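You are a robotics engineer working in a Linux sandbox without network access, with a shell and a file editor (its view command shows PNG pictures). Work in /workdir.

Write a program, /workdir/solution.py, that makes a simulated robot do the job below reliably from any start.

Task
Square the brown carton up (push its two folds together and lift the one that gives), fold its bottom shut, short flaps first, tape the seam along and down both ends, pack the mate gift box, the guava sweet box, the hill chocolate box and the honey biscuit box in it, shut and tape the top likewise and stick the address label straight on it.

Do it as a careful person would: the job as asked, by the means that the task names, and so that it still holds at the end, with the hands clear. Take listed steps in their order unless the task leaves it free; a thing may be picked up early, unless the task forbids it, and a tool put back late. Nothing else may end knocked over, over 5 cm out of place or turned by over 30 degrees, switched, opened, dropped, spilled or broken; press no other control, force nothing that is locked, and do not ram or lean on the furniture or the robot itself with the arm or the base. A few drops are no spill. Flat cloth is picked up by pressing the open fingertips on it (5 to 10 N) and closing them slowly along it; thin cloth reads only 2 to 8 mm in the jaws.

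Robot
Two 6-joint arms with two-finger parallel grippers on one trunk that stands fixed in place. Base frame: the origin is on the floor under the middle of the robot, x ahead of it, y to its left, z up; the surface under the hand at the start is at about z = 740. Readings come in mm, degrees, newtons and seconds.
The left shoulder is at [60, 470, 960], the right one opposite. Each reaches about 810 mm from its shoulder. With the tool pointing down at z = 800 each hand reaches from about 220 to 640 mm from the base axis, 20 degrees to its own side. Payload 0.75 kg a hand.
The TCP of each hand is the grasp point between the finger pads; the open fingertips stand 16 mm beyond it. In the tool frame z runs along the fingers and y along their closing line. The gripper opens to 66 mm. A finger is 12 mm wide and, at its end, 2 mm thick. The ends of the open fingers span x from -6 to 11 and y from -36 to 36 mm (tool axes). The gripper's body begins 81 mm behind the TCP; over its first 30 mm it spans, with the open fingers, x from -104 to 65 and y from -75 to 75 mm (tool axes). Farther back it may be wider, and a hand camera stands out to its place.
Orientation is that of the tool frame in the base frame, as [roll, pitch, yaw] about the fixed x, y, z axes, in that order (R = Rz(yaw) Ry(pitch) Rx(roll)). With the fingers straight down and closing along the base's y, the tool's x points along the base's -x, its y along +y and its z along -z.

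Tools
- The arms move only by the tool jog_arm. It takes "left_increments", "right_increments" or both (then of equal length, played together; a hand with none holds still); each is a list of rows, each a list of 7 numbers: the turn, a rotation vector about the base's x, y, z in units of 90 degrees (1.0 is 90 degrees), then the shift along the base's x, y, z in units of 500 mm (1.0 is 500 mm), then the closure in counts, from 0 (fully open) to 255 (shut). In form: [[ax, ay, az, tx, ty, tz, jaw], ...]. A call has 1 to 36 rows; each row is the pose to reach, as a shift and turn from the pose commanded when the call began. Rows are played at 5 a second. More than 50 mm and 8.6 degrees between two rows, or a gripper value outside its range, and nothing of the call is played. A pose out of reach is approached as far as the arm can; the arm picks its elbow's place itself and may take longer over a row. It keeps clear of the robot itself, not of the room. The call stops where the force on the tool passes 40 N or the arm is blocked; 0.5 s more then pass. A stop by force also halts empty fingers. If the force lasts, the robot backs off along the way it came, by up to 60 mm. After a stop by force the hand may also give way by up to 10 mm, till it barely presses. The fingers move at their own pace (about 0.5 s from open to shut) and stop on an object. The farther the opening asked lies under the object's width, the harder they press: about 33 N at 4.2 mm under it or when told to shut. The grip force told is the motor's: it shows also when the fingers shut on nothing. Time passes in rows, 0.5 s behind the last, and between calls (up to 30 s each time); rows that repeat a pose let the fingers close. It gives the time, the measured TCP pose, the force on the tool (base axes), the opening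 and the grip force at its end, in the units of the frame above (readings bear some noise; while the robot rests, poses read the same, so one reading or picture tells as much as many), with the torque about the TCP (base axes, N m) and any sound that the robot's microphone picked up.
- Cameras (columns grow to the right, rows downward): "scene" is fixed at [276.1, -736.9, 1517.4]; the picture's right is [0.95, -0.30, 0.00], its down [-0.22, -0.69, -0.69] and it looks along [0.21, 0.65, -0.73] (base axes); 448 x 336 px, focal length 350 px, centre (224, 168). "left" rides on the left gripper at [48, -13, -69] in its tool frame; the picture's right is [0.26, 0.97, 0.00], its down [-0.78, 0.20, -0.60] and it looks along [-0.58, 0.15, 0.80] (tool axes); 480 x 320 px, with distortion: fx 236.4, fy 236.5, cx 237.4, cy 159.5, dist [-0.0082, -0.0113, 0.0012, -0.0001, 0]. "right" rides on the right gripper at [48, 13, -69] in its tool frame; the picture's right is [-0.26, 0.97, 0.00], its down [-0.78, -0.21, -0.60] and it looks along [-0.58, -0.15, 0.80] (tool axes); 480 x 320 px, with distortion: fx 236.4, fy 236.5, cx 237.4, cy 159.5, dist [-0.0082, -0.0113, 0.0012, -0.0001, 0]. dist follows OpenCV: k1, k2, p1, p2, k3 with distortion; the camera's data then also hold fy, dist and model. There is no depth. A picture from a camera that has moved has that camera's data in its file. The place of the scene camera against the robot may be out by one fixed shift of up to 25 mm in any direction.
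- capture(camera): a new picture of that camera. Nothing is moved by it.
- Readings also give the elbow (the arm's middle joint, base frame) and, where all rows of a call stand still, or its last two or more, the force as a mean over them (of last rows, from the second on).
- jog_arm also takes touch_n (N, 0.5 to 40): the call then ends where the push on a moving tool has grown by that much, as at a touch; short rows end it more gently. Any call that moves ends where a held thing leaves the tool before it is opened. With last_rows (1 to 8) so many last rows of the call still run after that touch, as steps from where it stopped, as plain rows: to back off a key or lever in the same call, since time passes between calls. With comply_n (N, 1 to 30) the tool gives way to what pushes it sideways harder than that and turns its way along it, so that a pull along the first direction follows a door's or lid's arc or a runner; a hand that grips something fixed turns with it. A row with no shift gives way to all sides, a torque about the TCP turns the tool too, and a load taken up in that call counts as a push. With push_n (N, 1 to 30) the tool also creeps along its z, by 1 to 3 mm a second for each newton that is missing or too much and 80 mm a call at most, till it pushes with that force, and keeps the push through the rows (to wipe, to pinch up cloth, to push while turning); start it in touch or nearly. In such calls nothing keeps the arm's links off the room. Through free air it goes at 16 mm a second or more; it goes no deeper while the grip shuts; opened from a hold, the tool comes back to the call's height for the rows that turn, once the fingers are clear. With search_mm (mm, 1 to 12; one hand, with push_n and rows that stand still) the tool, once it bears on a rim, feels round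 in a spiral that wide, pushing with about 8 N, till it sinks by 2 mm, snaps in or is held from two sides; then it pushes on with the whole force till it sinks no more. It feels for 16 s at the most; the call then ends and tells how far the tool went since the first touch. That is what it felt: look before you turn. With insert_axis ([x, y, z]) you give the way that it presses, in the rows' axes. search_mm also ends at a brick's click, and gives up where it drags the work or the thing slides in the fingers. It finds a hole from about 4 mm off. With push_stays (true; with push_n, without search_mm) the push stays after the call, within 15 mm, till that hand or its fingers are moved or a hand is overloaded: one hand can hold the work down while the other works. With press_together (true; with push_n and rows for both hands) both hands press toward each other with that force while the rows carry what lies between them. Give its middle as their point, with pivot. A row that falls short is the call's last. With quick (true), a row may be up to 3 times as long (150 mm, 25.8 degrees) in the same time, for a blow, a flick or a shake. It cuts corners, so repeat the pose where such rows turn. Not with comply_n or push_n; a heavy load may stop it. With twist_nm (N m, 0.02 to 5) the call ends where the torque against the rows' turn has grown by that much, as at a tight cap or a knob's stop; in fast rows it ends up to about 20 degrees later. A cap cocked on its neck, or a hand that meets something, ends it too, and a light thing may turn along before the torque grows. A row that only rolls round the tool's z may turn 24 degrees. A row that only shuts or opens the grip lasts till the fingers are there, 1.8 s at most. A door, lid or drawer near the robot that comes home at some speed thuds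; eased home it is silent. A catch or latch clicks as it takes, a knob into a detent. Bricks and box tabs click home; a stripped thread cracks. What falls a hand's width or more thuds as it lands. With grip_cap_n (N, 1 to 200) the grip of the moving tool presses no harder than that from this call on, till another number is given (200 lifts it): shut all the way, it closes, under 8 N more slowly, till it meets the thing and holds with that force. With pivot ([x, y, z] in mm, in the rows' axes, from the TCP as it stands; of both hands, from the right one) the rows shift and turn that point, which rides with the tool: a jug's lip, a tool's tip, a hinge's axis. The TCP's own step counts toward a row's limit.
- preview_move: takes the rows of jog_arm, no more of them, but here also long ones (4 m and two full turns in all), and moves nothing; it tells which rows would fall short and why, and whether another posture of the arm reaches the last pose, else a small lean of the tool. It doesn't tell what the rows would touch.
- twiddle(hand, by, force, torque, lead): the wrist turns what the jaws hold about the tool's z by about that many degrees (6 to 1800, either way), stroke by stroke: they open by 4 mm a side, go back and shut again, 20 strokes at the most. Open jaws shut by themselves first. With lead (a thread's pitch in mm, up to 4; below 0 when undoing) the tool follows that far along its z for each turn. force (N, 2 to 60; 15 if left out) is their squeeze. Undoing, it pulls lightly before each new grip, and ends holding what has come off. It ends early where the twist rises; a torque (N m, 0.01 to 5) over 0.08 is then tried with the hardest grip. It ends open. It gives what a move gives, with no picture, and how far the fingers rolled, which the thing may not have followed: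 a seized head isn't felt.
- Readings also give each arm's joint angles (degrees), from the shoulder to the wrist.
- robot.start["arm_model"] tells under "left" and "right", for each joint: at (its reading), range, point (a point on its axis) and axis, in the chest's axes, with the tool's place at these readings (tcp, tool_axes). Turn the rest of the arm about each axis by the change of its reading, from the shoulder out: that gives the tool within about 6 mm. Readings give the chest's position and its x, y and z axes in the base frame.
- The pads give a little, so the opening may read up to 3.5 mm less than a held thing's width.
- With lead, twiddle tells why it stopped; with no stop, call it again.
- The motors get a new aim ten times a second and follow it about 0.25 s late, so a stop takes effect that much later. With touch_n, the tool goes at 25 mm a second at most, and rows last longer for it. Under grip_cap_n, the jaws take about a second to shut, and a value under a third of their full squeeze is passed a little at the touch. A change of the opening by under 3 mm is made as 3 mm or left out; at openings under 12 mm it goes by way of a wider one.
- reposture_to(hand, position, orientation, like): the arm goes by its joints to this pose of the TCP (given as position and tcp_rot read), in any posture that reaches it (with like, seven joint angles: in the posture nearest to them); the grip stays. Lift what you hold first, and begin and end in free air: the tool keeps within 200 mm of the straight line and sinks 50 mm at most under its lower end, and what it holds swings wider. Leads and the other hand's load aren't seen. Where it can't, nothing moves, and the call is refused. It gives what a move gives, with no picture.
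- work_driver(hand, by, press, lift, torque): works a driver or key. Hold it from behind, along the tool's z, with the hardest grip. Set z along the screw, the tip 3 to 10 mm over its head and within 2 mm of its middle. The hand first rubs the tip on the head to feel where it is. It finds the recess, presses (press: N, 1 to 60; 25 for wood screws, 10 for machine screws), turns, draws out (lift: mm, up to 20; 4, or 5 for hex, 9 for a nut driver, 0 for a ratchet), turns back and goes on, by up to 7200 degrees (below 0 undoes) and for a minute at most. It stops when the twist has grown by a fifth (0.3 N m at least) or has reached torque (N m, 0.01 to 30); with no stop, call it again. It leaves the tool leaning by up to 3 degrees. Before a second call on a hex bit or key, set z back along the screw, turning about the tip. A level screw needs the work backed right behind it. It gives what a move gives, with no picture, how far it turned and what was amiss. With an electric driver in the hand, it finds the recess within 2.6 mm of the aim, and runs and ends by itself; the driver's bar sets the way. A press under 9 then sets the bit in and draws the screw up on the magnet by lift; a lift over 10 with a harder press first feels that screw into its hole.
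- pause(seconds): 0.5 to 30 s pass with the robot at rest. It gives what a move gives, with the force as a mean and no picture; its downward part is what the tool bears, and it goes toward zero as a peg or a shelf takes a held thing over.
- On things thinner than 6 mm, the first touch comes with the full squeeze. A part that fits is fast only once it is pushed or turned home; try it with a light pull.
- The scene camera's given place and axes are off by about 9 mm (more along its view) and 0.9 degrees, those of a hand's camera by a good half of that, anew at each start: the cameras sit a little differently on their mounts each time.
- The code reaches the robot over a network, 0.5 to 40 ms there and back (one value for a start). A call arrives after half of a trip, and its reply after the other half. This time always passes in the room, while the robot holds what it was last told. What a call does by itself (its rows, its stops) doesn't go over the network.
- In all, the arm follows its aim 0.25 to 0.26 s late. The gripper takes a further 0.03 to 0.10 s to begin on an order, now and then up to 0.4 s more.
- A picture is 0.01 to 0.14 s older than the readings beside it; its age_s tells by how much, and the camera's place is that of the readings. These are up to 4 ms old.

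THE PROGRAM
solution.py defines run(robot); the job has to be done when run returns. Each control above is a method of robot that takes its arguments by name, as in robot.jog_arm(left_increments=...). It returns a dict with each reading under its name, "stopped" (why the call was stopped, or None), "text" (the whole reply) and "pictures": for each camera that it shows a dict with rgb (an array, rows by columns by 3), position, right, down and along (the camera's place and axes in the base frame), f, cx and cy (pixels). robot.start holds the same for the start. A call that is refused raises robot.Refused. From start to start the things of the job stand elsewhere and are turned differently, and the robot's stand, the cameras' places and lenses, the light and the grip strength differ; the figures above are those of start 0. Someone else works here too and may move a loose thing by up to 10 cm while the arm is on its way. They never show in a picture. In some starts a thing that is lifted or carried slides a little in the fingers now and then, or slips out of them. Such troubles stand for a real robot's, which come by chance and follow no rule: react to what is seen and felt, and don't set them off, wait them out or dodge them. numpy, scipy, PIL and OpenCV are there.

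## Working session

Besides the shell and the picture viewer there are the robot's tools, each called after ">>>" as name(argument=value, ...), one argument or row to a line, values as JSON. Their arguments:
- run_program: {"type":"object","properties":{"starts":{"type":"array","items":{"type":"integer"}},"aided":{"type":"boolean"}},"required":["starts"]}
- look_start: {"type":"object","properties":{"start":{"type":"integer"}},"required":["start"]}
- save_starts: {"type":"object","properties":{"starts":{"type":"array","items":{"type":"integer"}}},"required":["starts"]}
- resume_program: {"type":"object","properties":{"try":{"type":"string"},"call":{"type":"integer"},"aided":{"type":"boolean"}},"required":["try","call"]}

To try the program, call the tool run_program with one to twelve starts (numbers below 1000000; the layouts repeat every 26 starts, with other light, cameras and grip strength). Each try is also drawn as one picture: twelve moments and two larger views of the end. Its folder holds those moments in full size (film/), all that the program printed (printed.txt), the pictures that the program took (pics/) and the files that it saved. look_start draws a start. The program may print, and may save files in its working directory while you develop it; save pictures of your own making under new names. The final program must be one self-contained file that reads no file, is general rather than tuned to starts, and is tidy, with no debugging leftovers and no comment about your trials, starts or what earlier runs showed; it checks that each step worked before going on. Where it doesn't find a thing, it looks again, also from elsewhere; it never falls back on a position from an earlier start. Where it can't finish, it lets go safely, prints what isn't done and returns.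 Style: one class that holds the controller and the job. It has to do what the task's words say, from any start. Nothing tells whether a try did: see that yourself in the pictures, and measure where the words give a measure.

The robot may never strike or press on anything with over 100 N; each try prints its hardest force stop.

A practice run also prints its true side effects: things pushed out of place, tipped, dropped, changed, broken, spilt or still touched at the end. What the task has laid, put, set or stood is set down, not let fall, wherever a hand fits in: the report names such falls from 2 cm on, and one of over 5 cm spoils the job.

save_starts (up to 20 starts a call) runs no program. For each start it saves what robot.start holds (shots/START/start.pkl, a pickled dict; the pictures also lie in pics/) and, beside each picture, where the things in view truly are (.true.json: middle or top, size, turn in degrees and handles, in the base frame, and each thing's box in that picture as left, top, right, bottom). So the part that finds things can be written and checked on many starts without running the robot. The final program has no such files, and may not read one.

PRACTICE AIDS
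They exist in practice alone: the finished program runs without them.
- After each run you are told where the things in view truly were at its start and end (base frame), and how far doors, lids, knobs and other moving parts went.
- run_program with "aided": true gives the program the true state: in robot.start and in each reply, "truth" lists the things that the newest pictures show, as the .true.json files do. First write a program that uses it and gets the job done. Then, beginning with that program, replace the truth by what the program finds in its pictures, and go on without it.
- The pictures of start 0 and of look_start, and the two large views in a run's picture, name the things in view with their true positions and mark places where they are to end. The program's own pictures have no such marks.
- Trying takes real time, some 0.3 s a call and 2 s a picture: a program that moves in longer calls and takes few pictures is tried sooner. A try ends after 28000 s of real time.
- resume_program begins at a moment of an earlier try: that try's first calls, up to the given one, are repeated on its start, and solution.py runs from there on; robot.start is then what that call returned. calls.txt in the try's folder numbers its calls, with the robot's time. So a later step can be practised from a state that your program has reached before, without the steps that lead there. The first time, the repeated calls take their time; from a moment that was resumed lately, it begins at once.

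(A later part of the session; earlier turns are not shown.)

```bash
cd /workdir; ls; ls src; wc -l src/*; cat src/a_head.py src/b_move.py
```

```text
__pycache__
build.sh
calib.py
calib2.py
calib3.py
calres.pkl
calres2.pkl
cam.py
colst.py
colst2.py
crop.py
dev.py
devrun.py
dry.py
fric.py
fric2.py
fric3.py
grip_view.py
job.py
kin.py
lg.py
mall.sh
mock.py
mont.py
ovl.py
pics
runs
sag.py
sag2.py
shots
solution.py
src
start0
stiff.py
stiff2.py
t1.py
t_cal.py
tr.py
view
vis.py
vv.py
vw.py
a_head.py
b_move.py
c_see.py
d_start.py
e_open.py
f_flaps.py
g_tape.py
h_pack.py
i_label.py
z_tail.py
  275 src/a_head.py
  230 src/b_move.py
  156 src/c_see.py
  263 src/d_start.py
  197 src/e_open.py
   91 src/f_flaps.py
  100 src/g_tape.py
   79 src/h_pack.py
   51 src/i_label.py
   19 src/z_tail.py
 1461 total
"""Makes up, packs, tapes and labels a carton with two arms.

Lengths are in mm and angles in degrees. A pose is (TCP position, tool axes, opening).
The carton's own axes are `along` its seam, toward the robot, and `across` it, toward the left.
"""
import itertools
import re
from types import SimpleNamespace

import cv2
import numpy as np
from scipy.spatial.transform import Rotation

X, Y, Z = np.eye(3)
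HANDS = LEFT, RIGHT = 'left', 'right'
SIDE = {LEFT: -1, RIGHT: 1}

# The robot.
SHOULDER = {LEFT: np.array([60.0, 470, 960]), RIGHT: np.array([60.0, -470, 960])}
UPPER_ARM, ELBOW_CRANK, FOREARM, WRIST, REACH = 305.9, 11.31, 300.0, 199.7, 590.0
JOINT_LOW = np.array([-175, -104, 33, -175, -105, -175])
JOINT_HIGH = np.array([175, 70, 178, 175, 126, 175])
OPEN, FINGERTIP = 66.0, 16.0
STICTION = np.array([.2, .15, .4, .12, .12, .2])
GIVE = np.array([.7, .43, .27, .7, .4, 2.4])  # degrees per N m
# Spread of an arm's faults: joint zeros, place of the arm, place and turn of its camera.
FAULT_SPREAD = np.array([1, .4, .4, 3, 1.5, 3, 3, 3, 3, 3.5, 3.5, 3.5, .5, .5, .5])
EDGE_NOISE, CELL = 2.0, 4

# The things.
TABLE = 740.0
HALF_LENGTH, HALF_WIDTH, WALL, FLAP = 122.0, 87.0, 101.0, 86.0
BOXES = {'mate gift box': ('green', (105, 55, 40)), 'guava sweet box': ('red', (90, 54, 34)),
         'hill chocolate box': ('purple', (100, 48, 26)), 'honey biscuit box': ('yellow', (85, 55, 40))}
LABEL, LABEL_HEIGHT = (114, 76), 75
HANDLE, HUB, ROLLER = np.array([-52, -17, 0.0]), np.array([37, 10.5, 0]), np.array([141.5, -50.5, 0])
GUN_HULL = np.array([(x, y, z) for x, y in ((153, -58), (60, -48), (-153, -28), (-153, -6), (-5, 45), (37, 63), (80, 45)) for z in (-29, 29)])
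# Where both arms reach the carton well, as (x, y, yaw of `across`).
BOTTOM_SPOT, TURN_SPOT, PACK_SPOT, TOP_SPOT = (372, -90, 67), (312, -85, 85), (360, -25, 85), (392, -90, 67)
# For each box: its place along the seam, the tool's lean toward the robot, and where along the box it is held.
STACKS = {'mate gift box': (-52, 30, 0), 'hill chocolate box': (-52, 30, 0),
          'guava sweet box': (60, -3, -18), 'honey biscuit box': (60, -3, -18)}
# Colours as log(red / green) and log(blue / green), less those of the table.
TINTS = [('table', 0, 0), ('table', .07, -.09), ('table', -.05, .07), ('grey', .17, .22), ('grey', .1, .36),
         ('green', -.27, -.2), ('red', 1.1, .27), ('red', .75, .27), ('purple', .48, .68),
         ('yellow', .3, -.5), ('yellow', .5, -.7), ('card', .38, -.06), ('card', .53, -.2),
         ('orange', .8, -.15), ('orange', .8, -.55)]


def vec(*parts):
    return np.array(parts, float)


def norm(v):
    return float(np.linalg.norm(v))


def unit(v):
    return v / (norm(v) + 1e-12)


def wrap(angle, period=360):
    return (angle + period / 2) % period - period / 2


def sin(angle):
    return np.sin(np.radians(angle))


def cos(angle):
    return np.cos(np.radians(angle))


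def heading(yaw):
    return vec(cos(yaw), sin(yaw), 0)


def yaw_of(v):
    return np.degrees(np.arctan2(v[1], v[0]))


def turn(rotation_vector):
    return cv2.Rodrigues(np.radians(rotation_vector))[0]


def turn_of(matrix):
    return Rotation.from_matrix(matrix).as_rotvec(degrees=True)


def axes(z, x):
    """Tool axes with the fingers along z and the camera's side toward x."""
    z = unit(z)
    y = unit(np.cross(z, x))
    return np.column_stack([np.cross(y, z), y, z])


def leaning(camera_side, *leans):
    """Axes of a tool that points down and leans by each (direction, angle)."""
    return axes(-Z - sum(way * sin(angle) / cos(angle) for way, angle in leans), camera_side)


def tips_at(point, tool, opening, side=0):
    """The pose with the fingertips' middle (or, by `side`, one fingertip) at a point."""
    return point - tool @ vec(0, side * opening / 2, FINGERTIP), tool, opening


def shifted(pose, shift=0, opening=None):
    return pose[0] + shift, pose[1], pose[2] if opening is None else opening


def backed(pose, distance, opening=None):
    return shifted(pose, -distance * pose[1][:, 2], opening)


def raised(pose):
    return shifted(backed(pose, 25), 35 * Z)


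def between(a, b, share):
    return a[0] + (b[0] - a[0]) * share, turn(turn_of(b[1] @ a[1].T) * share) @ a[1], b[2]


def steps(a, b, step, swing):
    return max(norm(b[0] - a[0]) / step, norm(turn_of(b[1] @ a[1].T)) / swing)


def watching(hand, eye, target, roll=0, opening=OPEN):
    """The pose from which a hand's camera sees a target just clear of the fingertips."""
    tool = axes(target - eye, (SHOULDER[hand] - eye) * (1, 1, 0) - 400 * Z) @ turn(Z * roll) @ turn(Y * 22)
    return eye - tool @ vec(48, 13 * SIDE[hand], -69), tool, opening


def forward(hand, q):
    """TCP, tool axes and elbow at these joint angles."""
    side = SIDE[hand]
    upper = turn(Z * side * q[0]) @ turn(Y * (q[1] + ELBOW_CRANK))
    lower = upper @ turn(Y * (q[2] - ELBOW_CRANK))
    tool = lower @ turn(Z * side * q[3]) @ turn(Y * q[4]) @ turn(Z * side * q[5])
    elbow = SHOULDER[hand] + upper[:, 2] * UPPER_ARM
    return elbow + lower[:, 2] * FOREARM + tool[:, 2] * WRIST, tool, elbow


def inverse(hand, pose, flipped=False):
    """Joint angles for a pose; the arm is stretched toward one that is out of reach."""
    side = SIDE[hand]
    wrist = pose[0] - pose[1][:, 2] * WRIST - SHOULDER[hand]
    bend = np.degrees(np.arccos(np.clip((wrist @ wrist - UPPER_ARM ** 2 - FOREARM ** 2)
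                                        / (2 * UPPER_ARM * FOREARM), -1, 1)))
    lean = yaw_of((wrist[2], norm(wrist[:2]))) - yaw_of((UPPER_ARM + FOREARM * cos(bend), FOREARM * sin(bend)))
    m = (turn(Z * yaw_of(wrist)) @ turn(Y * (lean + bend))).T @ pose[1]
    roll, pitch, spin = yaw_of(m[:, 2]), np.degrees(np.arccos(np.clip(m[2, 2], -1, 1))), yaw_of((-m[2, 0], m[2, 1]))
    if flipped:
        roll, pitch, spin = wrap(roll + 180), -pitch, wrap(spin + 180)
    return vec(side * yaw_of(wrist), lean - ELBOW_CRANK, bend + ELBOW_CRANK, side * roll, pitch, side * spin)


def nudged(hand, pose, q, change):
    """A pose after a small change of its joint angles `q`."""
    (a, a_tool, _), (b, b_tool, _) = forward(hand, q), forward(hand, q + change)
    return pose[0] + b - a, b_tool @ a_tool.T @ pose[1], pose[2]


def sag(q):
    """How far the joints give under the arm's own weight."""
    return vec(0, sin(q[1] + ELBOW_CRANK) + .43 * sin(q[1] + q[2]), .62 * sin(q[1] + q[2]), 0, 0, 0)


def pressing(hand, pose, force):
    """The pose to aim at so that the soft joints put a force on the fingertips at a pose."""
    q = inverse(hand, pose)
    tips = np.array([backed(nudged(hand, pose, q, d), -FINGERTIP)[0] for d in np.eye(6)]) - backed(pose, -FINGERTIP)[0]
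    return nudged(hand, pose, q, GIVE * np.degrees(tips @ force) / 1000)


def leeway(hand, pose, flipped=False):
    """Degrees between a pose and the nearest joint limit; below zero it is out of reach."""
    q = inverse(hand, pose, flipped)
    spare = REACH - norm(pose[0] - pose[1][:, 2] * WRIST - SHOULDER[hand])
    return min((q - JOINT_LOW).min(), (JOINT_HIGH - q).min(), spare / 2)


def hull(opening):
    """Points on the outside of the gripper, in tool axes."""
    points = [(x * (6 + .4 * min(d, 57)), y * (opening / 2 + 2 + .5 * min(d, 57)), d)
              for d in (0, 15, 30, 52, 75) for x in (-1, 1) for y in (-1, 1)]
    points += itertools.product((-22, 22), (-75, -38, 0, 38, 75), (92, 121))
    points += itertools.product((-122, -85, -50), (-25, 25), (109, 156))
    points += itertools.product((42, 65), (-22, 22), (83, 110))
    points += itertools.product((-30, 30), (-30, 30), (160, 200, 240))
    return np.array(points) * (1, 1, -1) + Z * FINGERTIP


def block(foot, yaw, size):
    """An upright block as (middle, axes, half size)."""
    return vec(*foot) + Z * size[2] / 2, turn(Z * yaw), vec(*size) / 2


def clearance(points, blocks):
    """Least distance from points to blocks, negative inside."""
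    return min((np.abs((points - middle) @ frame) - half).max(1).min() for middle, frame, half in blocks)


def quad(corner, a, b):
    return np.array([corner, corner + a, corner + a + b, corner + b])


def plate(middle, a, b):
    return quad(middle - a / 2 - b / 2, a, b)


def faces(middle, frame, half):
    """The top and the sides of a block."""
    a, b, c = (frame * half).T
    return np.array([plate(middle + c, 2 * a, 2 * b)] + [plate(middle + s * u, 2 * v, 2 * c)
                                                         for u, v in ((a, b), (b, a)) for s in (-1, 1)])


def flat_shape(x, y, yaw):
    """The flat carton, by the middle of its left fold and the way to the right one."""
    fold, u, w = vec(x, y, TABLE), heading(yaw), heading(yaw + 90)
    sheets = (2, 170, 267, 10.5), (170, 410, 275, 13), (2, 240, 274, 3), (240, 410, 267, 6)
    return np.array([plate(fold + u * (a + b) / 2 + Z * z, u * (b - a), w * width) for a, b, width, z in sheets])


def tube_shape(x, y, yaw, angle):
    """The opened carton on its side, given like the flat one, with the angle at its right foot."""
    u, w = heading(yaw), heading(yaw + 90)
    foot, floor, wall = vec(x, y, TABLE + 2), u * 2 * HALF_LENGTH, (u * cos(angle) + Z * sin(angle)) * 2 * HALF_WIDTH
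    return np.array([plate(foot + floor / 2 + k * (wall + 2 * Z), floor, w * 275) for k in (0, 1)]
                    + [plate(foot + wall / 2 + k * floor + (4 * k - 2) * u, wall, w * 267) for k in (0, 1)])


def carton_shape(rim, x, y, yaw, shear, near, far, back, front):
    """The standing carton, with its flaps folded in by the four angles."""
    a, b, quads = heading(yaw + 90) * (HALF_LENGTH + 1.5), heading(yaw + shear) * (HALF_WIDTH + 1.5), []
    for out, side, top, angle in (a, b, rim - 4, near), (-a, b, rim - 4, far), (b, a, rim, back), (-b, a, rim, front):
        inward = unit(np.cross(np.cross(out, side), side))
        quads.append(quad(vec(x, y, TABLE) + out - side, 2 * side, Z * (top - TABLE)))
        width = side - 3 * unit(side)
        quads.append(quad(vec(x, y, top) + out - width, 2 * width, FLAP * (Z * cos(angle) + inward * sin(angle))))
    return np.array(quads)


def gun_shape(origin, frame):
    """The red parts of the tape gun: its handle and the hub of the roll."""
    rim = [HUB + 36 * heading(a) + 27 * Z for a in range(0, 360, 20)]
    hub = [[HUB + 27 * Z, rim[k - 2], rim[k - 1], rim[k]] for k in range(0, 18, 2)]
    return np.vstack([faces(vec(-93, -17, 0), np.eye(3), vec(60, 11, 15)), hub]) @ frame.T + origin


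def outline(quads, shape):
    """Points on the outline of quads in a picture, as (face, edge, share of it, outward normal)."""
    sides = np.roll(quads, -1, 1) - quads
    length = np.linalg.norm(sides, axis=2)
    counts = np.clip(length // 5, 1, 60).astype(int).ravel()
    face, edge = np.divmod(np.repeat(np.arange(len(counts)), counts), 4)
    share = np.concatenate([(np.arange(n) + .5) / n for n in counts])
    point = quads[face, edge] + share[:, None] * sides[face, edge]
    normal = sides[face, edge][:, ::-1] * (1, -1) / (length[face, edge, None] + 1e-9)

    def covered(p):
        offset = p[:, None, None] - quads
        cross = sides[..., 0] * offset[..., 1] - sides[..., 1] * offset[..., 0]
        return ((cross > 0).all(2) | (cross < 0).all(2)).any(1)

    ahead, behind = covered(point + .4 * normal), covered(point - .4 * normal)
    keep = (ahead != behind) & (point > 5).all(1) & (point < vec(shape[1], shape[0]) - 6).all(1)
    return face[keep], edge[keep], share[keep], (normal * np.where(ahead, -1, 1)[:, None])[keep]


def sample(image, pixels):
    pixels = pixels.astype(np.float32)
    return cv2.remap(image, pixels[..., 0], pixels[..., 1], cv2.INTER_LINEAR)


class CartonJob:
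    """The controller and the job. A step that cannot be done raises RuntimeError."""

    def __init__(self, robot):
        self.robot, self.now = robot, robot.start
        self.fault = {h: np.zeros(15) for h in HANDS}
        self.goal, self.lead, self.aim, self.command, self.drift = {}, {}, {}, {}, {}
        for hand in HANDS:
            self.take_up(hand, self.unsagged(hand))
        self.load = {h: np.zeros((0, 3)) for h in HANDS}
        self.table_tint = {h: vec(-.18, -.22) for h in HANDS}
        self.cells = np.stack(np.broadcast_arrays(*np.mgrid[140:800:CELL, -820:520:CELL], TABLE), -1)
        self.obstacles = {'table': block((400, 0, TABLE - 100), 0, (2000, 3000, 100)),
                          'stand': block((0, 0, 0), 0, (380, 1300, 833))}
        self.floor = self.tabletop = self.keep_free = self.flat = self.tube = self.carton = self.gun = self.gun_grip = self.label = None
        self.boxes, self.packed, self.heard, self.unsure, self.owed = {}, [], '', set(), {}

    # Moving

    def joints(self, hand):
        return np.delete(self.now[hand + '_joint angles'], 2)

    def read(self, hand):
        """The pose that the motors tell."""
        tool = Rotation.from_euler('xyz', self.now[hand + '_tcp_rot'], degrees=True).as_matrix()
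        return vec(*self.now[hand + '_position']), tool, self.now[hand + '_grip_width']

    def unsagged(self, hand):
        """The command that would hold the hand where it is."""
        return nudged(hand, self.read(hand), self.joints(hand), -sag(self.joints(hand)))

    def flipped(self, hand):
        return self.joints(hand)[4] < 0

    def corrected(self, hand, pose, sign, flipped=None):
        """Turns a motor pose into the true one (sign 1), or a true one into the motors' (sign -1)."""
        fault = sign * self.fault[hand]
        q = inverse(hand, pose, self.flipped(hand) if flipped is None else flipped)
        return shifted(nudged(hand, pose, q, fault[:6]), fault[6:9])

    def pose(self, hand):
        return self.corrected(hand, self.read(hand), 1)

    def tips(self, hand, side=0):
        position, tool, opening = self.pose(hand)
        return position + tool @ vec(0, side * opening / 2, FINGERTIP)

    def lag(self, hand):
        return self.goal[hand][0] - self.pose(hand)[0]

    def force(self, hand):
        return vec(*self.now.get(hand + '_mean force', self.now[hand + '_force']))

    def holds(self, hand, width, play=5):
        return abs(self.read(hand)[2] + 1 - width) < play

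    def take_up(self, hand, command):
        """Starts afresh from the pose that the robot holds as its command."""
        q = inverse(hand, command, self.flipped(hand))
        self.command[hand], self.aim[hand] = command, nudged(hand, command, q, sag(q))
        self.goal[hand], self.drift[hand] = self.corrected(hand, self.aim[hand], 1), (q + sag(q), np.zeros(6))
        self.drop_lead(hand)

    def commanded(self, hand, aim):
        """The pose to command so that the joints, which sag and stick, come to a motor pose."""
        q, (last, drift) = inverse(hand, aim, self.flipped(hand)), self.drift[hand]
        drift = np.clip(drift + (q - last) / .15, -1, 1)
        self.aim[hand], self.drift[hand] = aim, (q, drift)
        return nudged(hand, aim, q, (STICTION + vec(0, sag(q)[1] / 2, 0, 0, 0, 0)) * drift - sag(q))

    def send(self, rows, **options):
        """Plays rows of motor poses. Returns why it stopped: None, 'touch', 'slip' or 'jam'."""
        pace = 3 if 'quick' in options else 1
        queue = [{h: self.commanded(h, r[min(k, len(r) - 1)]) for h, r in rows.items()} for k in range(max(map(len, rows.values())))]
        while queue:
            part, done, queue, self.owed = [self.command], [], [self.owed | row for row in queue], {}
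            for k, row in enumerate(queue):
                count = 1 + int(max(steps(part[-1][h], row[h], 49 * pace, 8.4 * pace) for h in row))
                part, done = part + [{h: between(part[-1][h], row[h], (n + 1) / count) for h in row} for n in range(count)], done + [k] * count
            increments = {h + '_increments': [np.r_[turn_of(r[h][1] @ part[0][h][1].T) / 90, (r[h][0] - part[0][h][0]) / 500,
                                                    np.clip(255 * (1 - r[h][2] / OPEN), 0, 255)].tolist()
                                              for r in part[1:37]] for h in queue[0]}
            self.now = self.robot.jog_arm(**increments, **options)
            self.heard += ' '.join(re.findall('heard:.*', self.now['text']))
            why = self.now['stopped']
            if not why:
                self.command = self.command | part[:37][-1]
                queue = queue[done[36]:] if len(done) > 36 else []
                continue
            number = re.search(r'row (\d+)', why)
            k = int(np.clip(int(number.group(1)) if number else 1, 1, len(done)))
            self.owed = {h: queue[0].get(h, self.command[h]) for h in HANDS if h not in rows}
            self.command = self.command | part[k]
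            for hand in HANDS:
                self.command[hand] = shifted(self.unsagged(hand), 0, self.command[hand][2])
                self.unsure.add(hand)
            if 'held thing' in why and not any(len(self.load[h]) for h in HANDS):
                queue = queue[done[k - 1] + 1:] or queue[-1:]
                continue
            for hand in rows:
                self.take_up(hand, self.command[hand])
            return 'touch' if 'as was asked' in why else 'slip' if 'held thing' in why else 'jam'
        return None

    def move(self, ways, step=30, swing=7, hold=0, **options):
        """Takes the hands in straight lines, and together, through their lists of poses."""
        rows, last = {h: [] for h in ways}, dict(self.aim)
        for poses in zip(*ways.values()):
            aims = {h: self.corrected(h, (p[0] + self.lead[h][0], self.lead[h][1] @ p[1], p[2]), -1)
                    for h, p in zip(ways, poses)}
            count = max(1, int(np.ceil(max(steps(last[h], aims[h], step, swing) for h in ways))))
            for h in ways:
                rows[h] += [between(last[h], aims[h], (k + 1) / count) for k in range(count)]
            last = aims
        self.goal.update({h: way[-1] for h, way in ways.items()})
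        return self.send({h: r + r[-1:] * hold for h, r in rows.items()}, **options)

    def go(self, hand, *poses, **options):
        return self.move({hand: poses}, **options)

    def grip(self, hands, opening, **options):
        self.goal.update({h: shifted(self.goal[h], 0, opening) for h in hands})
        return self.send({h: [shifted(self.aim[h], 0, opening)] for h in hands}, **options)

    def correct_lead(self, hand, gain=1.0, limit=45):
        shift, twist = self.lead[hand]
        shift = shift + gain * self.lag(hand)
        miss = turn_of(self.goal[hand][1] @ self.pose(hand)[1].T)
        self.lead[hand] = unit(shift) * min(norm(shift), limit), turn(miss * (gain == 1)) @ twist

    def settle(self, hands, tolerance=2.5, tries=2):
        """Makes up for the soft joints until the hands stand at their goals."""
        for _ in range(tries):
            if max(norm(self.lag(h)) for h in hands) < tolerance:
                return
            for h in hands:
                self.correct_lead(h)
            self.move({h: [self.goal[h]] for h in hands})

    def follow(self, ways, gain=.6, limit=30):
        """Leads the hands through poses against a load, pose by pose. Returns whether they got through."""
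        for poses in zip(*ways.values()):
            stop = self.move({h: [p] for h, p in zip(ways, poses)}, step=12)
            if stop == 'jam' or max(norm(self.force(h)) for h in ways) > limit:
                return False
            for h in ways:
                self.correct_lead(h, gain)
        return True

    def drop_lead(self, *hands):
        self.lead.update({h: (np.zeros(3), np.eye(3)) for h in hands})

    def body(self, hand, pose):
        """Points on the gripper, its load and the underside of the forearm."""
        forearm = np.linspace(pose[0] - pose[1][:, 2] * WRIST, forward(hand, inverse(hand, pose))[2], 5) - 30 * Z
        return np.vstack([np.vstack([hull(pose[2]), self.load[hand]]) @ pose[1].T + pose[0], forearm])

    def blocks(self, *without):
        return [b for name, b in self.obstacles.items() if name not in without]

    def route(self, hand, start, end, opening, blocks):
        """Joint angles along a free way between two sets of them, lifted as little as needed."""
        def lifted(q, angle):
            up = forward(hand, q - vec(0, angle, 0, 0, 0, 0))
            pose = up[0] + (forward(hand, q)[1] - up[1])[:, 2] * WRIST, forward(hand, q)[1]
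            return np.clip(inverse(hand, pose, q[4] < 0), JOINT_LOW, JOINT_HIGH)

        best = None
        for rise, fall in (0, 0), (10, 0), (0, 10), (10, 10), (20, 8), (8, 20), (20, 20), (32, 15), (15, 32), (35, 35):
            knots = [start] + [lifted(q, a) for q, a in ((start, rise), (end, fall)) if a] + [end]
            way = np.vstack([start] + [np.linspace(a, b, 2 + int(np.abs(b - a).max() / 3))[1:]
                                       for a, b in zip(knots, knots[1:])])
            poses = [(*forward(hand, q)[:2], opening) for q in way]
            gaps = np.array([clearance(self.body(hand, p), blocks) for p in poses])
            gone = np.cumsum([0] + [norm(a[0] - b[0]) for a, b in zip(poses, poses[1:])])
            spare = (gaps - np.minimum(22, np.minimum(gaps[0] + gone / 8, gaps[-1] + (gone[-1] - gone) / 8))).min()
            if best is None or spare > best[0] + 2:
                best = spare, way
            if spare > -4:
                break
        return best[1]

    def travel(self, ways, step=75, swing=16, hold=1):
        """Takes the hands quickly by their joints through lists of poses, round what is in the way."""
        rows = {}
        for hand, way in ways.items():
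            blocks, flipped = self.blocks(), self.flipped(hand)
            for other in set(HANDS) - set(ways):
                position, tool, _ = self.pose(other)
                blocks.append((position + tool @ vec(-20, 0, -140), tool, vec(95, 70, 70)))
            last, poses, q = self.aim[hand], [], inverse(hand, self.aim[hand], flipped)
            for pose in way:
                if leeway(hand, pose, flipped) < -8:
                    raise RuntimeError(f'the {hand} hand does not reach {pose[0].round()}')
                route = self.route(hand, q, inverse(hand, self.corrected(hand, pose, -1), flipped), pose[2], blocks)
                fine = [(*forward(hand, a + (b - a) * k / 3)[:2], pose[2]) for a, b in zip(route, route[1:]) for k in (1, 2, 3)]
                for this, following in zip(fine, fine[1:] + [None]):
                    if following is None or steps(last, following, step, swing) > 1:
                        poses.append(last := this)
                q = route[-1]
            rows[hand] = poses + poses[-1:] * hold
            self.goal[hand] = way[-1]
        self.drop_lead(*ways)
        stop = self.send(rows, quick=True)
        if stop == 'jam':
            raise RuntimeError('an arm was stopped on its way')
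        for hand in self.unsure & set(ways) if hold and not stop else ():
            (position, tool, opening), aim, read = self.command[hand], self.aim[hand], self.read(hand)
            self.command[hand] = position + read[0] - aim[0], read[1] @ aim[1].T @ tool, opening
            self.unsure.remove(hand)
        return stop

    def repose(self, hand, pose, flipped):
        """Goes to a pose in free air, with the wrist bent the other way if need be."""
        if flipped == self.flipped(hand):
            self.travel({hand: [pose]})
            return
        aim = shifted(self.corrected(hand, pose, -1, flipped), 0, self.aim[hand][2])
        self.now = self.robot.reposture_to(
            hand=hand, position=aim[0].tolist(), like=np.insert(inverse(hand, aim, flipped), 2, 0).tolist(),
            orientation=Rotation.from_matrix(aim[1]).as_euler('xyz', degrees=True).tolist())
        if self.now['stopped']:
            raise RuntimeError('an arm was stopped on its way')
        self.take_up(hand, aim)
        self.unsure.discard(hand)
        self.owed.pop(hand, None)

    def resting(self, hand):
        return watching(hand, vec(300, -SIDE[hand] * 330 - 70, 1180), vec(345, -90, 845))
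```

```bash
cd /workdir; cat src/g_tape.py src/z_tail.py; cat solution.py; cat devrun.py
```

```text
    # Taping

    def on_handle(self, up, opening):
        """The right hand on the handle of the gun where it lies."""
        frame = turn(Z * self.gun[2])
        return vec(*self.gun[:2], TABLE + 29 + up) + frame @ HANDLE, frame @ turn(Y * -36) @ turn(X * 180), opening

    def rolling(self, distance, up, tilt, aside=0):
        """The right hand with the gun's roller at a place by the seam, and its handle raised by `tilt`."""
        middle, along, across = self.frame()
        frame = np.column_stack([-along * cos(tilt) - Z * sin(tilt), Z * cos(tilt) - along * sin(tilt), -across])
        roller = middle + distance * along + aside * across + (up + 2) * Z
        return roller + frame @ (vec(*self.gun_grip[:3]) - ROLLER), frame @ turn(Y * -self.gun_grip[3]) @ turn(X * 180), 0

    def held_gun(self, grip, pose):
        """Origin and axes of the gun in a hand, from the place of the TCP on it and the angle it has sagged to."""
        frame = pose[1] @ turn(X * 180) @ turn(Y * grip[3])
        return pose[0] - frame @ grip[:3], frame

    def take_gun(self):
        for _ in range(5):
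            if self.gun is None:
                self.search(RIGHT, 'tape gun', lambda views: self.seek_gun(views, self.cells[..., 1] < -250), vec(450, -520, 0))
            before = self.gun
            self.travel({RIGHT: [self.on_handle(140, OPEN)]})
            if not self.seek_gun([self.look(RIGHT)], np.linalg.norm(self.cells[..., :2] - before[:2], axis=2) < 240):
                self.gun = None
            elif norm(self.gun[:2] - before[:2]) < 25 and abs(wrap(self.gun[2] - before[2])) < 12:
                self.go(RIGHT, self.on_handle(42, 56))
                self.settle([RIGHT])
                self.go(RIGHT, self.on_handle(0, 56), step=15)
                self.settle([RIGHT], tries=1)
                self.grip([RIGHT], 0)
                if self.holds(RIGHT, 23, 3) and not self.go(RIGHT, self.on_handle(70, 0), step=12):
                    self.gun_grip = vec(-56, -17, -2, 51)
                    origin, frame = self.held_gun(self.gun_grip, (np.zeros(3), np.eye(3)))
                    self.load[RIGHT] = GUN_HULL @ frame.T + origin
                    del self.obstacles['gun']
                    self.go(RIGHT, self.on_handle(170, 0), step=25)
                    return
                self.go(RIGHT, self.on_handle(0, 0), self.on_handle(0, 56), self.on_handle(60, 56), step=15)
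        raise RuntimeError('the tape gun is not to be gripped')

    def put_gun(self):
        self.travel({RIGHT: [self.on_handle(170, 0)]}, step=50, swing=10)
        self.go(RIGHT, self.on_handle(75, 0))
        self.go(RIGHT, self.on_handle(0, 0), step=12, hold=1)
        self.grip([RIGHT], 56)
        self.load[RIGHT] = np.zeros((0, 3))
        self.go(RIGHT, self.on_handle(110, 56), step=25)
        self.obstacles['gun'] = block((*self.gun[:2], TABLE), self.gun[2], (307, 125, 58))

    def astride(self, up):
        """The left hand with a fingertip on each long flap."""
        middle, along, _ = self.frame()
        return tips_at(middle + 62 * along + (up + 2) * Z, leaning(-along, (along, 38)), OPEN)

    def beside_seam(self, up):
        """The left hand with both fingertips on the back flap, clear of the tape."""
        middle, along, across = self.frame()
        return tips_at(middle + 20 * along + 70 * across + (up + 2) * Z, leaning(across, (across, 45)), 56)

    def roll(self, *way, step=10, **options):
        return self.go(RIGHT, *(self.rolling(*place) for place in way), step=step, swing=4, **options)

    def lay_tape(self):
        """Rolls tape up the far end, along the seam and down the near end, while the left hand holds the carton.

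        The roller has to bear on the card all the way, or the tape tears. Returns whether it ran off in one piece."""
        self.travel({RIGHT: [self.rolling(-175, 30, 86, -60)]}, step=50, swing=10)
        self.travel({LEFT: [self.astride(75)]})
        self.go(LEFT, self.astride(40), self.astride(-12), step=15)
        self.roll((-160, -10, 86), (-158, -45, 86), step=30)
        self.heard = ''
        self.roll((-122, -45, 86), hold=1)
        self.roll((-122, -20, 85), (-121, 6, 82), (-114, 18, 74), (-98, 17, 66), (-70, 8, 58))
        self.go(LEFT, self.astride(15), shifted(self.astride(40), 40 * self.frame()[2]), self.beside_seam(35), swing=8)
        self.go(LEFT, self.beside_seam(-12), step=12)
        self.roll((-30, 7, 54), (40, 6, 48), (108, 6, 38), step=14)
        top = self.lag(RIGHT)[2]
        for edge in range(120, 165, 5):
            self.roll((edge, 6, 34), step=7)
            if self.lag(RIGHT)[2] > top + 5:
                break
        self.roll((edge, 2, 33), (edge - 12, -2, 32), (edge - 22, -6, 32), (edge - 22, -42, 32), step=7)
        whole = 'snap' not in self.heard and self.heard.count('rip') > 4
        self.roll((edge - 22, -42, 42), (edge - 9, -42, 50), (edge + 6, -42, 54), step=7)
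        self.roll((165, -30, 58), (175, 0, 58), (175, 70, 58), (175, 70, 58, -100), step=20)
        self.go(LEFT, self.beside_seam(50))
        return whole and 'snap' in self.heard

    def tape(self):
        self.take_gun()
        taped = any(self.lay_tape() for _ in range(3))
        self.put_gun()
        if not taped:
            raise RuntimeError('the tape does not run off in one piece')
        self.note_carton(self.carton.rim, (*self.carton.place, 0, 90, 90, 90, 90))
        self.see_carton(self.overview())

    # The whole job

    def steps(self):
        def shut(side, spot):
            return [(f'fold the short {side} flaps', lambda: self.fold_short_flaps(spot)), (f'trap the short {side} flaps', self.trap_short_flaps),
                    (f'fold the long {side} flaps', self.fold_long_flaps), (f'tape the {side}', self.tape)]

        return [('find the things', self.survey), ('make room', self.make_room), ('place', lambda: None),
                ('square the carton up', self.square_up), ('stand it up', self.stand_up), *shut('bottom', BOTTOM_SPOT),
                ('turn it over', self.turn_over), ('pack the boxes', self.pack), *shut('top', TOP_SPOT), ('stick the label on', self.stick_label)]

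    def run(self):
        for name, step in self.steps():
            step()


def run(robot):
    CartonJob(robot).run()
import sys; sys.path.insert(0,'/workdir')
from devrun import *
class T(Dev):
    def true_place(self):
        T=self.robot.truth; c=(vec(*T['brown carton']['centre'])+vec(*T['brown carton back wall']['centre']))/2
        self.note_carton(self.carton.rim,(*c[:2],T['brown carton']['yaw']-90,0,*self.carton.flaps)); log('place',self.carton.place)
    def tape(self):
        R=self.roll
        self.take_gun()
        self.travel({RIGHT: [self.rolling(-175, 30, 86, -60)]}, step=50, swing=10)
        R((-160,-10,86),(-158,-55,86),step=30); R((-100,-55,86,-15),hold=1); R((-130,-45,86)); self.peek(); self.true_place()
        self.travel({LEFT: [self.astride(75)]})
        self.go(LEFT, self.astride(40), self.astride(-12), step=15)
        for t,d in (86,-108),(97,-120),(107,-120):
            log('TEST far',t,d,leeway(RIGHT,self.rolling(-155,-48,t)))
            R((-155,-48,t),step=25); R((d,-48,t),hold=2); R((d,-28,t),step=7); R((d,-8,t),step=10); R((-150,-8,t),(-185,10,t-8),step=20)
        t=107
        R((-155,-48,t),step=25); R((-120,-48,t),hold=2); R((-120,-20,t),step=7); R((-120,6,t-4)); R((-114,18,92)); R((-98,17,78)); R((-70,8,62))
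        self.go(LEFT, self.astride(15), shifted(self.astride(40), 40 * self.frame()[2]), self.beside_seam(35), swing=8)
        self.go(LEFT, self.beside_seam(-12), step=12)
        R((-30, 7, 54), (40, 6, 48), step=14); R((108, 6, 38), step=14)
        for a in (120,6,34),(130,6,34),(130,2,33),(118,-2,32),(108,-6,32),(108,-24,32),(108,-42,32),(108,-42,42),(121,-42,50),(136,-42,54): R(a,step=7)
        R((165,-30,58),step=15); R((175,20,50),step=15); self.peek()
        for t in 36,27:
            log('TEST near',t)
            R((160,-8,t,0),step=20); R((112,-8,t),hold=2); R((112,-28,t),step=7); R((112,-48,t),step=10); R((150,-48,t),step=15); R((180,-10,t+10),step=20)
        R((175,70,58),(175,70,58,-100),step=25)
        self.go(LEFT,self.beside_seam(50))
        self.put_gun()
        self.note_carton(self.carton.rim, (*self.carton.place, 0, 90, 90, 90, 90))
        self.see_carton(self.overview())
def run(robot): main(robot,src=84,first=8,last=9,cls=T,watch=('carry:\\d+$',))
"""development wrapper: logging, checkpoints, resume"""
import sys,os,time,pickle,glob,traceback,re
sys.path.insert(0,'/workdir')
import numpy as np, cv2
import job
from job import *
np.set_printoptions(precision=1,suppress=True,linewidth=220)
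LOG=open('log.txt','w'); REC=open('rec.pkl','wb')
def log(*a): print(*a,file=LOG,flush=True)
def say(*a): print(*a); log(*a)
class Link:
    def __init__(s,robot,n=0): s.r=robot; s.start=robot.start; s.Refused=robot.Refused; s.n=n; s.truth={}; s.wall={}; s.fresh={}; s.note(robot.start)
    def note(s,r):
        s.fresh={t['name']:t for t in r.get('truth') or []}; s.truth.update(s.fresh)
    def __getattr__(s,name):
        def call(**kw):
            t=time.time(); r=getattr(s.r,name)(**kw); s.n+=1; s.wall[name]=s.wall.get(name,0)+time.time()-t; s.note(r); return r
        return call
    def brief(s):
        f=s.fresh; out=[]
        for k in ('brown carton','brown carton back wall'):
            if k in f: out.append('%s %s %s %s'%(k[13:] or 'front',f[k]['centre'],f[k].get('yaw',''),f[k].get('tilt','')))
        out+=['%s %.0f'%(''.join(w[0] for w in n.split()[2:]),t['now']) for n,t in sorted(f.items()) if 'now' in t]
        return ' '.join(out)
def where():
    return '>'.join('%s:%d'%(f.name,f.lineno) for f in traceback.extract_stack() if f.filename.endswith('job.py') and f.name not in('go','move','grip','send','run'))[-60:]
class Dev(CartonJob):
    watch=()
    def send(self,rows,**o):
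        r=super().send(rows,**o); w=where()
        extra=[l for l in self.now['text'].split('\n') if not l.startswith(('left_','right_','chest','time_s','left joints','right joints','stops so far','truth'))]
        log('#%d t%.0f %s rows %d'%(self.robot.n,self.now['time_s'],w,max(map(len,rows.values()))),*['| %s tips %s lag %s F %s w %.1f q %s'%(h[0],self.tips(h),self.lag(h),self.force(h),self.read(h)[2],self.joints(h).round().astype(int)) for h in rows],[e[:150] for e in extra] or '')
        if any(re.search(k,w) for k in self.watch): self.peek()
        elif self.robot.fresh and not w.startswith(('survey','make_room')): log('      T',self.robot.brief(),self.gunlog())
        for h in rows: pickle.dump((h,self.robot.n,self.command[h],self.joints(h),self.now[h+'_force'],self.now[h+'_moment'],r),REC); REC.flush()
        return r
    def peek(self,cam='scene'):
        P=self.robot.capture(camera=cam)['pictures'][cam]; cv2.imwrite('p%03d.png'%self.robot.n,P['rgb'][...,::-1]); log('      P%d'%self.robot.n,self.robot.brief(),self.gunlog())
    def gunlog(self):
        T=self.robot.truth; g=self.robot.fresh.get('red tape gun')
        if not g or not len(self.load[RIGHT]) or self.gun_grip is None or self.carton is None: return ''
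        gy=self.held_gun(self.gun_grip,self.pose(RIGHT))[1][:,1]; gc=vec(*g['centre'])
        for _ in range(4): gx=unit(gc-vec(*g['handles'][0])-17*gy); gy=unit(gy-gx*(gx@gy))
        b=heading(self.carton.place[2]+wrap(T['brown carton']['yaw']+90-self.carton.place[2],180)); a=np.cross(Z,b); c=(vec(*T['brown carton']['centre'])+vec(*T['brown carton back wall']['centre']))/2; c[2]=self.carton.rim+2
        B=np.array([a,b,Z]); o,F=self.held_gun(self.gun_grip,self.pose(RIGHT)); tilt=lambda x:yaw_of((-x@a,-x[2]))
        return 'roller %s tilt %.0f skew %s read %s %.0f'%(B@(gc+141.5*gx-50.5*gy-c),tilt(gx),57.3*(B@np.cross(gx,gy))[::2],B@(o+F@ROLLER-c),tilt(F[:,0]))
    def view_of(self,hand,shot,joints,pose):
        pickle.dump(dict(hand=hand,shot=shot,joints=joints,pose=pose,truth=self.robot.fresh,fault=self.fault,tint=dict(self.table_tint)),open('v%03d.pkl'%self.robot.n,'wb'))
        v=super().view_of(hand,shot,joints,pose); v.n=self.robot.n; log('#%d look'%v.n,hand,where(),self.robot.brief()); return v
    def fit(self,views,model,guess,*a,**k):
        r=super().fit(views,model,guess,*a,**k); log('   fit',where(),vec(*guess),'->',r[0],'sd',r[1],'agree %.2f'%r[2])
        for v in views:
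            if not hasattr(v,'im'): v.im=cv2.resize(np.uint8(v.rgb[...,::-1]),None,fx=1.5,fy=1.5)
            if len(views)>2 and (len(guess)<7 and k.get('calibrate') or len(guess)==4): continue
            for c,F in model(r[0]): cv2.polylines(v.im,[np.int32(np.clip(q*1.5+.25,-3000,3000)*8) for q in self.project(v,F)],True,(255,255,0) if r[2]>.6 else (255,0,255),1,cv2.LINE_AA,3)
            cv2.imwrite('f%03d.png'%v.n,v.im)
        return r
def startno(): return int(os.getcwd().split('start')[-1])
def main(robot,src=None,first=0,last=99,watch=(),cls=Dev,extra=None):
    """src: run whose checkpoint before step `first` is taken up"""
    link=Link(robot); j=cls(link); j.watch=watch
    if src is not None:
        n,state=pickle.load(open(glob.glob('/workdir/runs/%03d_start%d/ck%02d.pkl'%(src,startno(),first))[0],'rb')); j.__dict__.update(state); link.n=n; j.watch=watch
    t0=time.time(); steps=j.steps()
    def check(k):
        pickle.dump((link.n,{a:b for a,b in j.__dict__.items() if a!='robot'}|{'now':{a:b for a,b in j.now.items() if a not in('pictures','truth')}}),open('ck%02d.pkl'%k,'wb'))
    try:
        for k in range(first,min(last+1,len(steps))):
            check(k); say('== step %d %s: call %d, sim %.0f, wall %.0f'%(k,steps[k][0],link.n,j.now['time_s'],time.time()-t0)); steps[k][1]()
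        check(k+1); say('== end: call %d, sim %.0f, wall %.0f'%(link.n,j.now['time_s'],time.time()-t0),{a:round(b) for a,b in link.wall.items()})
        if extra: extra(j)
    except Exception as e:
        say('FAILED at call',link.n,traceback.format_exc()[-700:])
    return j
```

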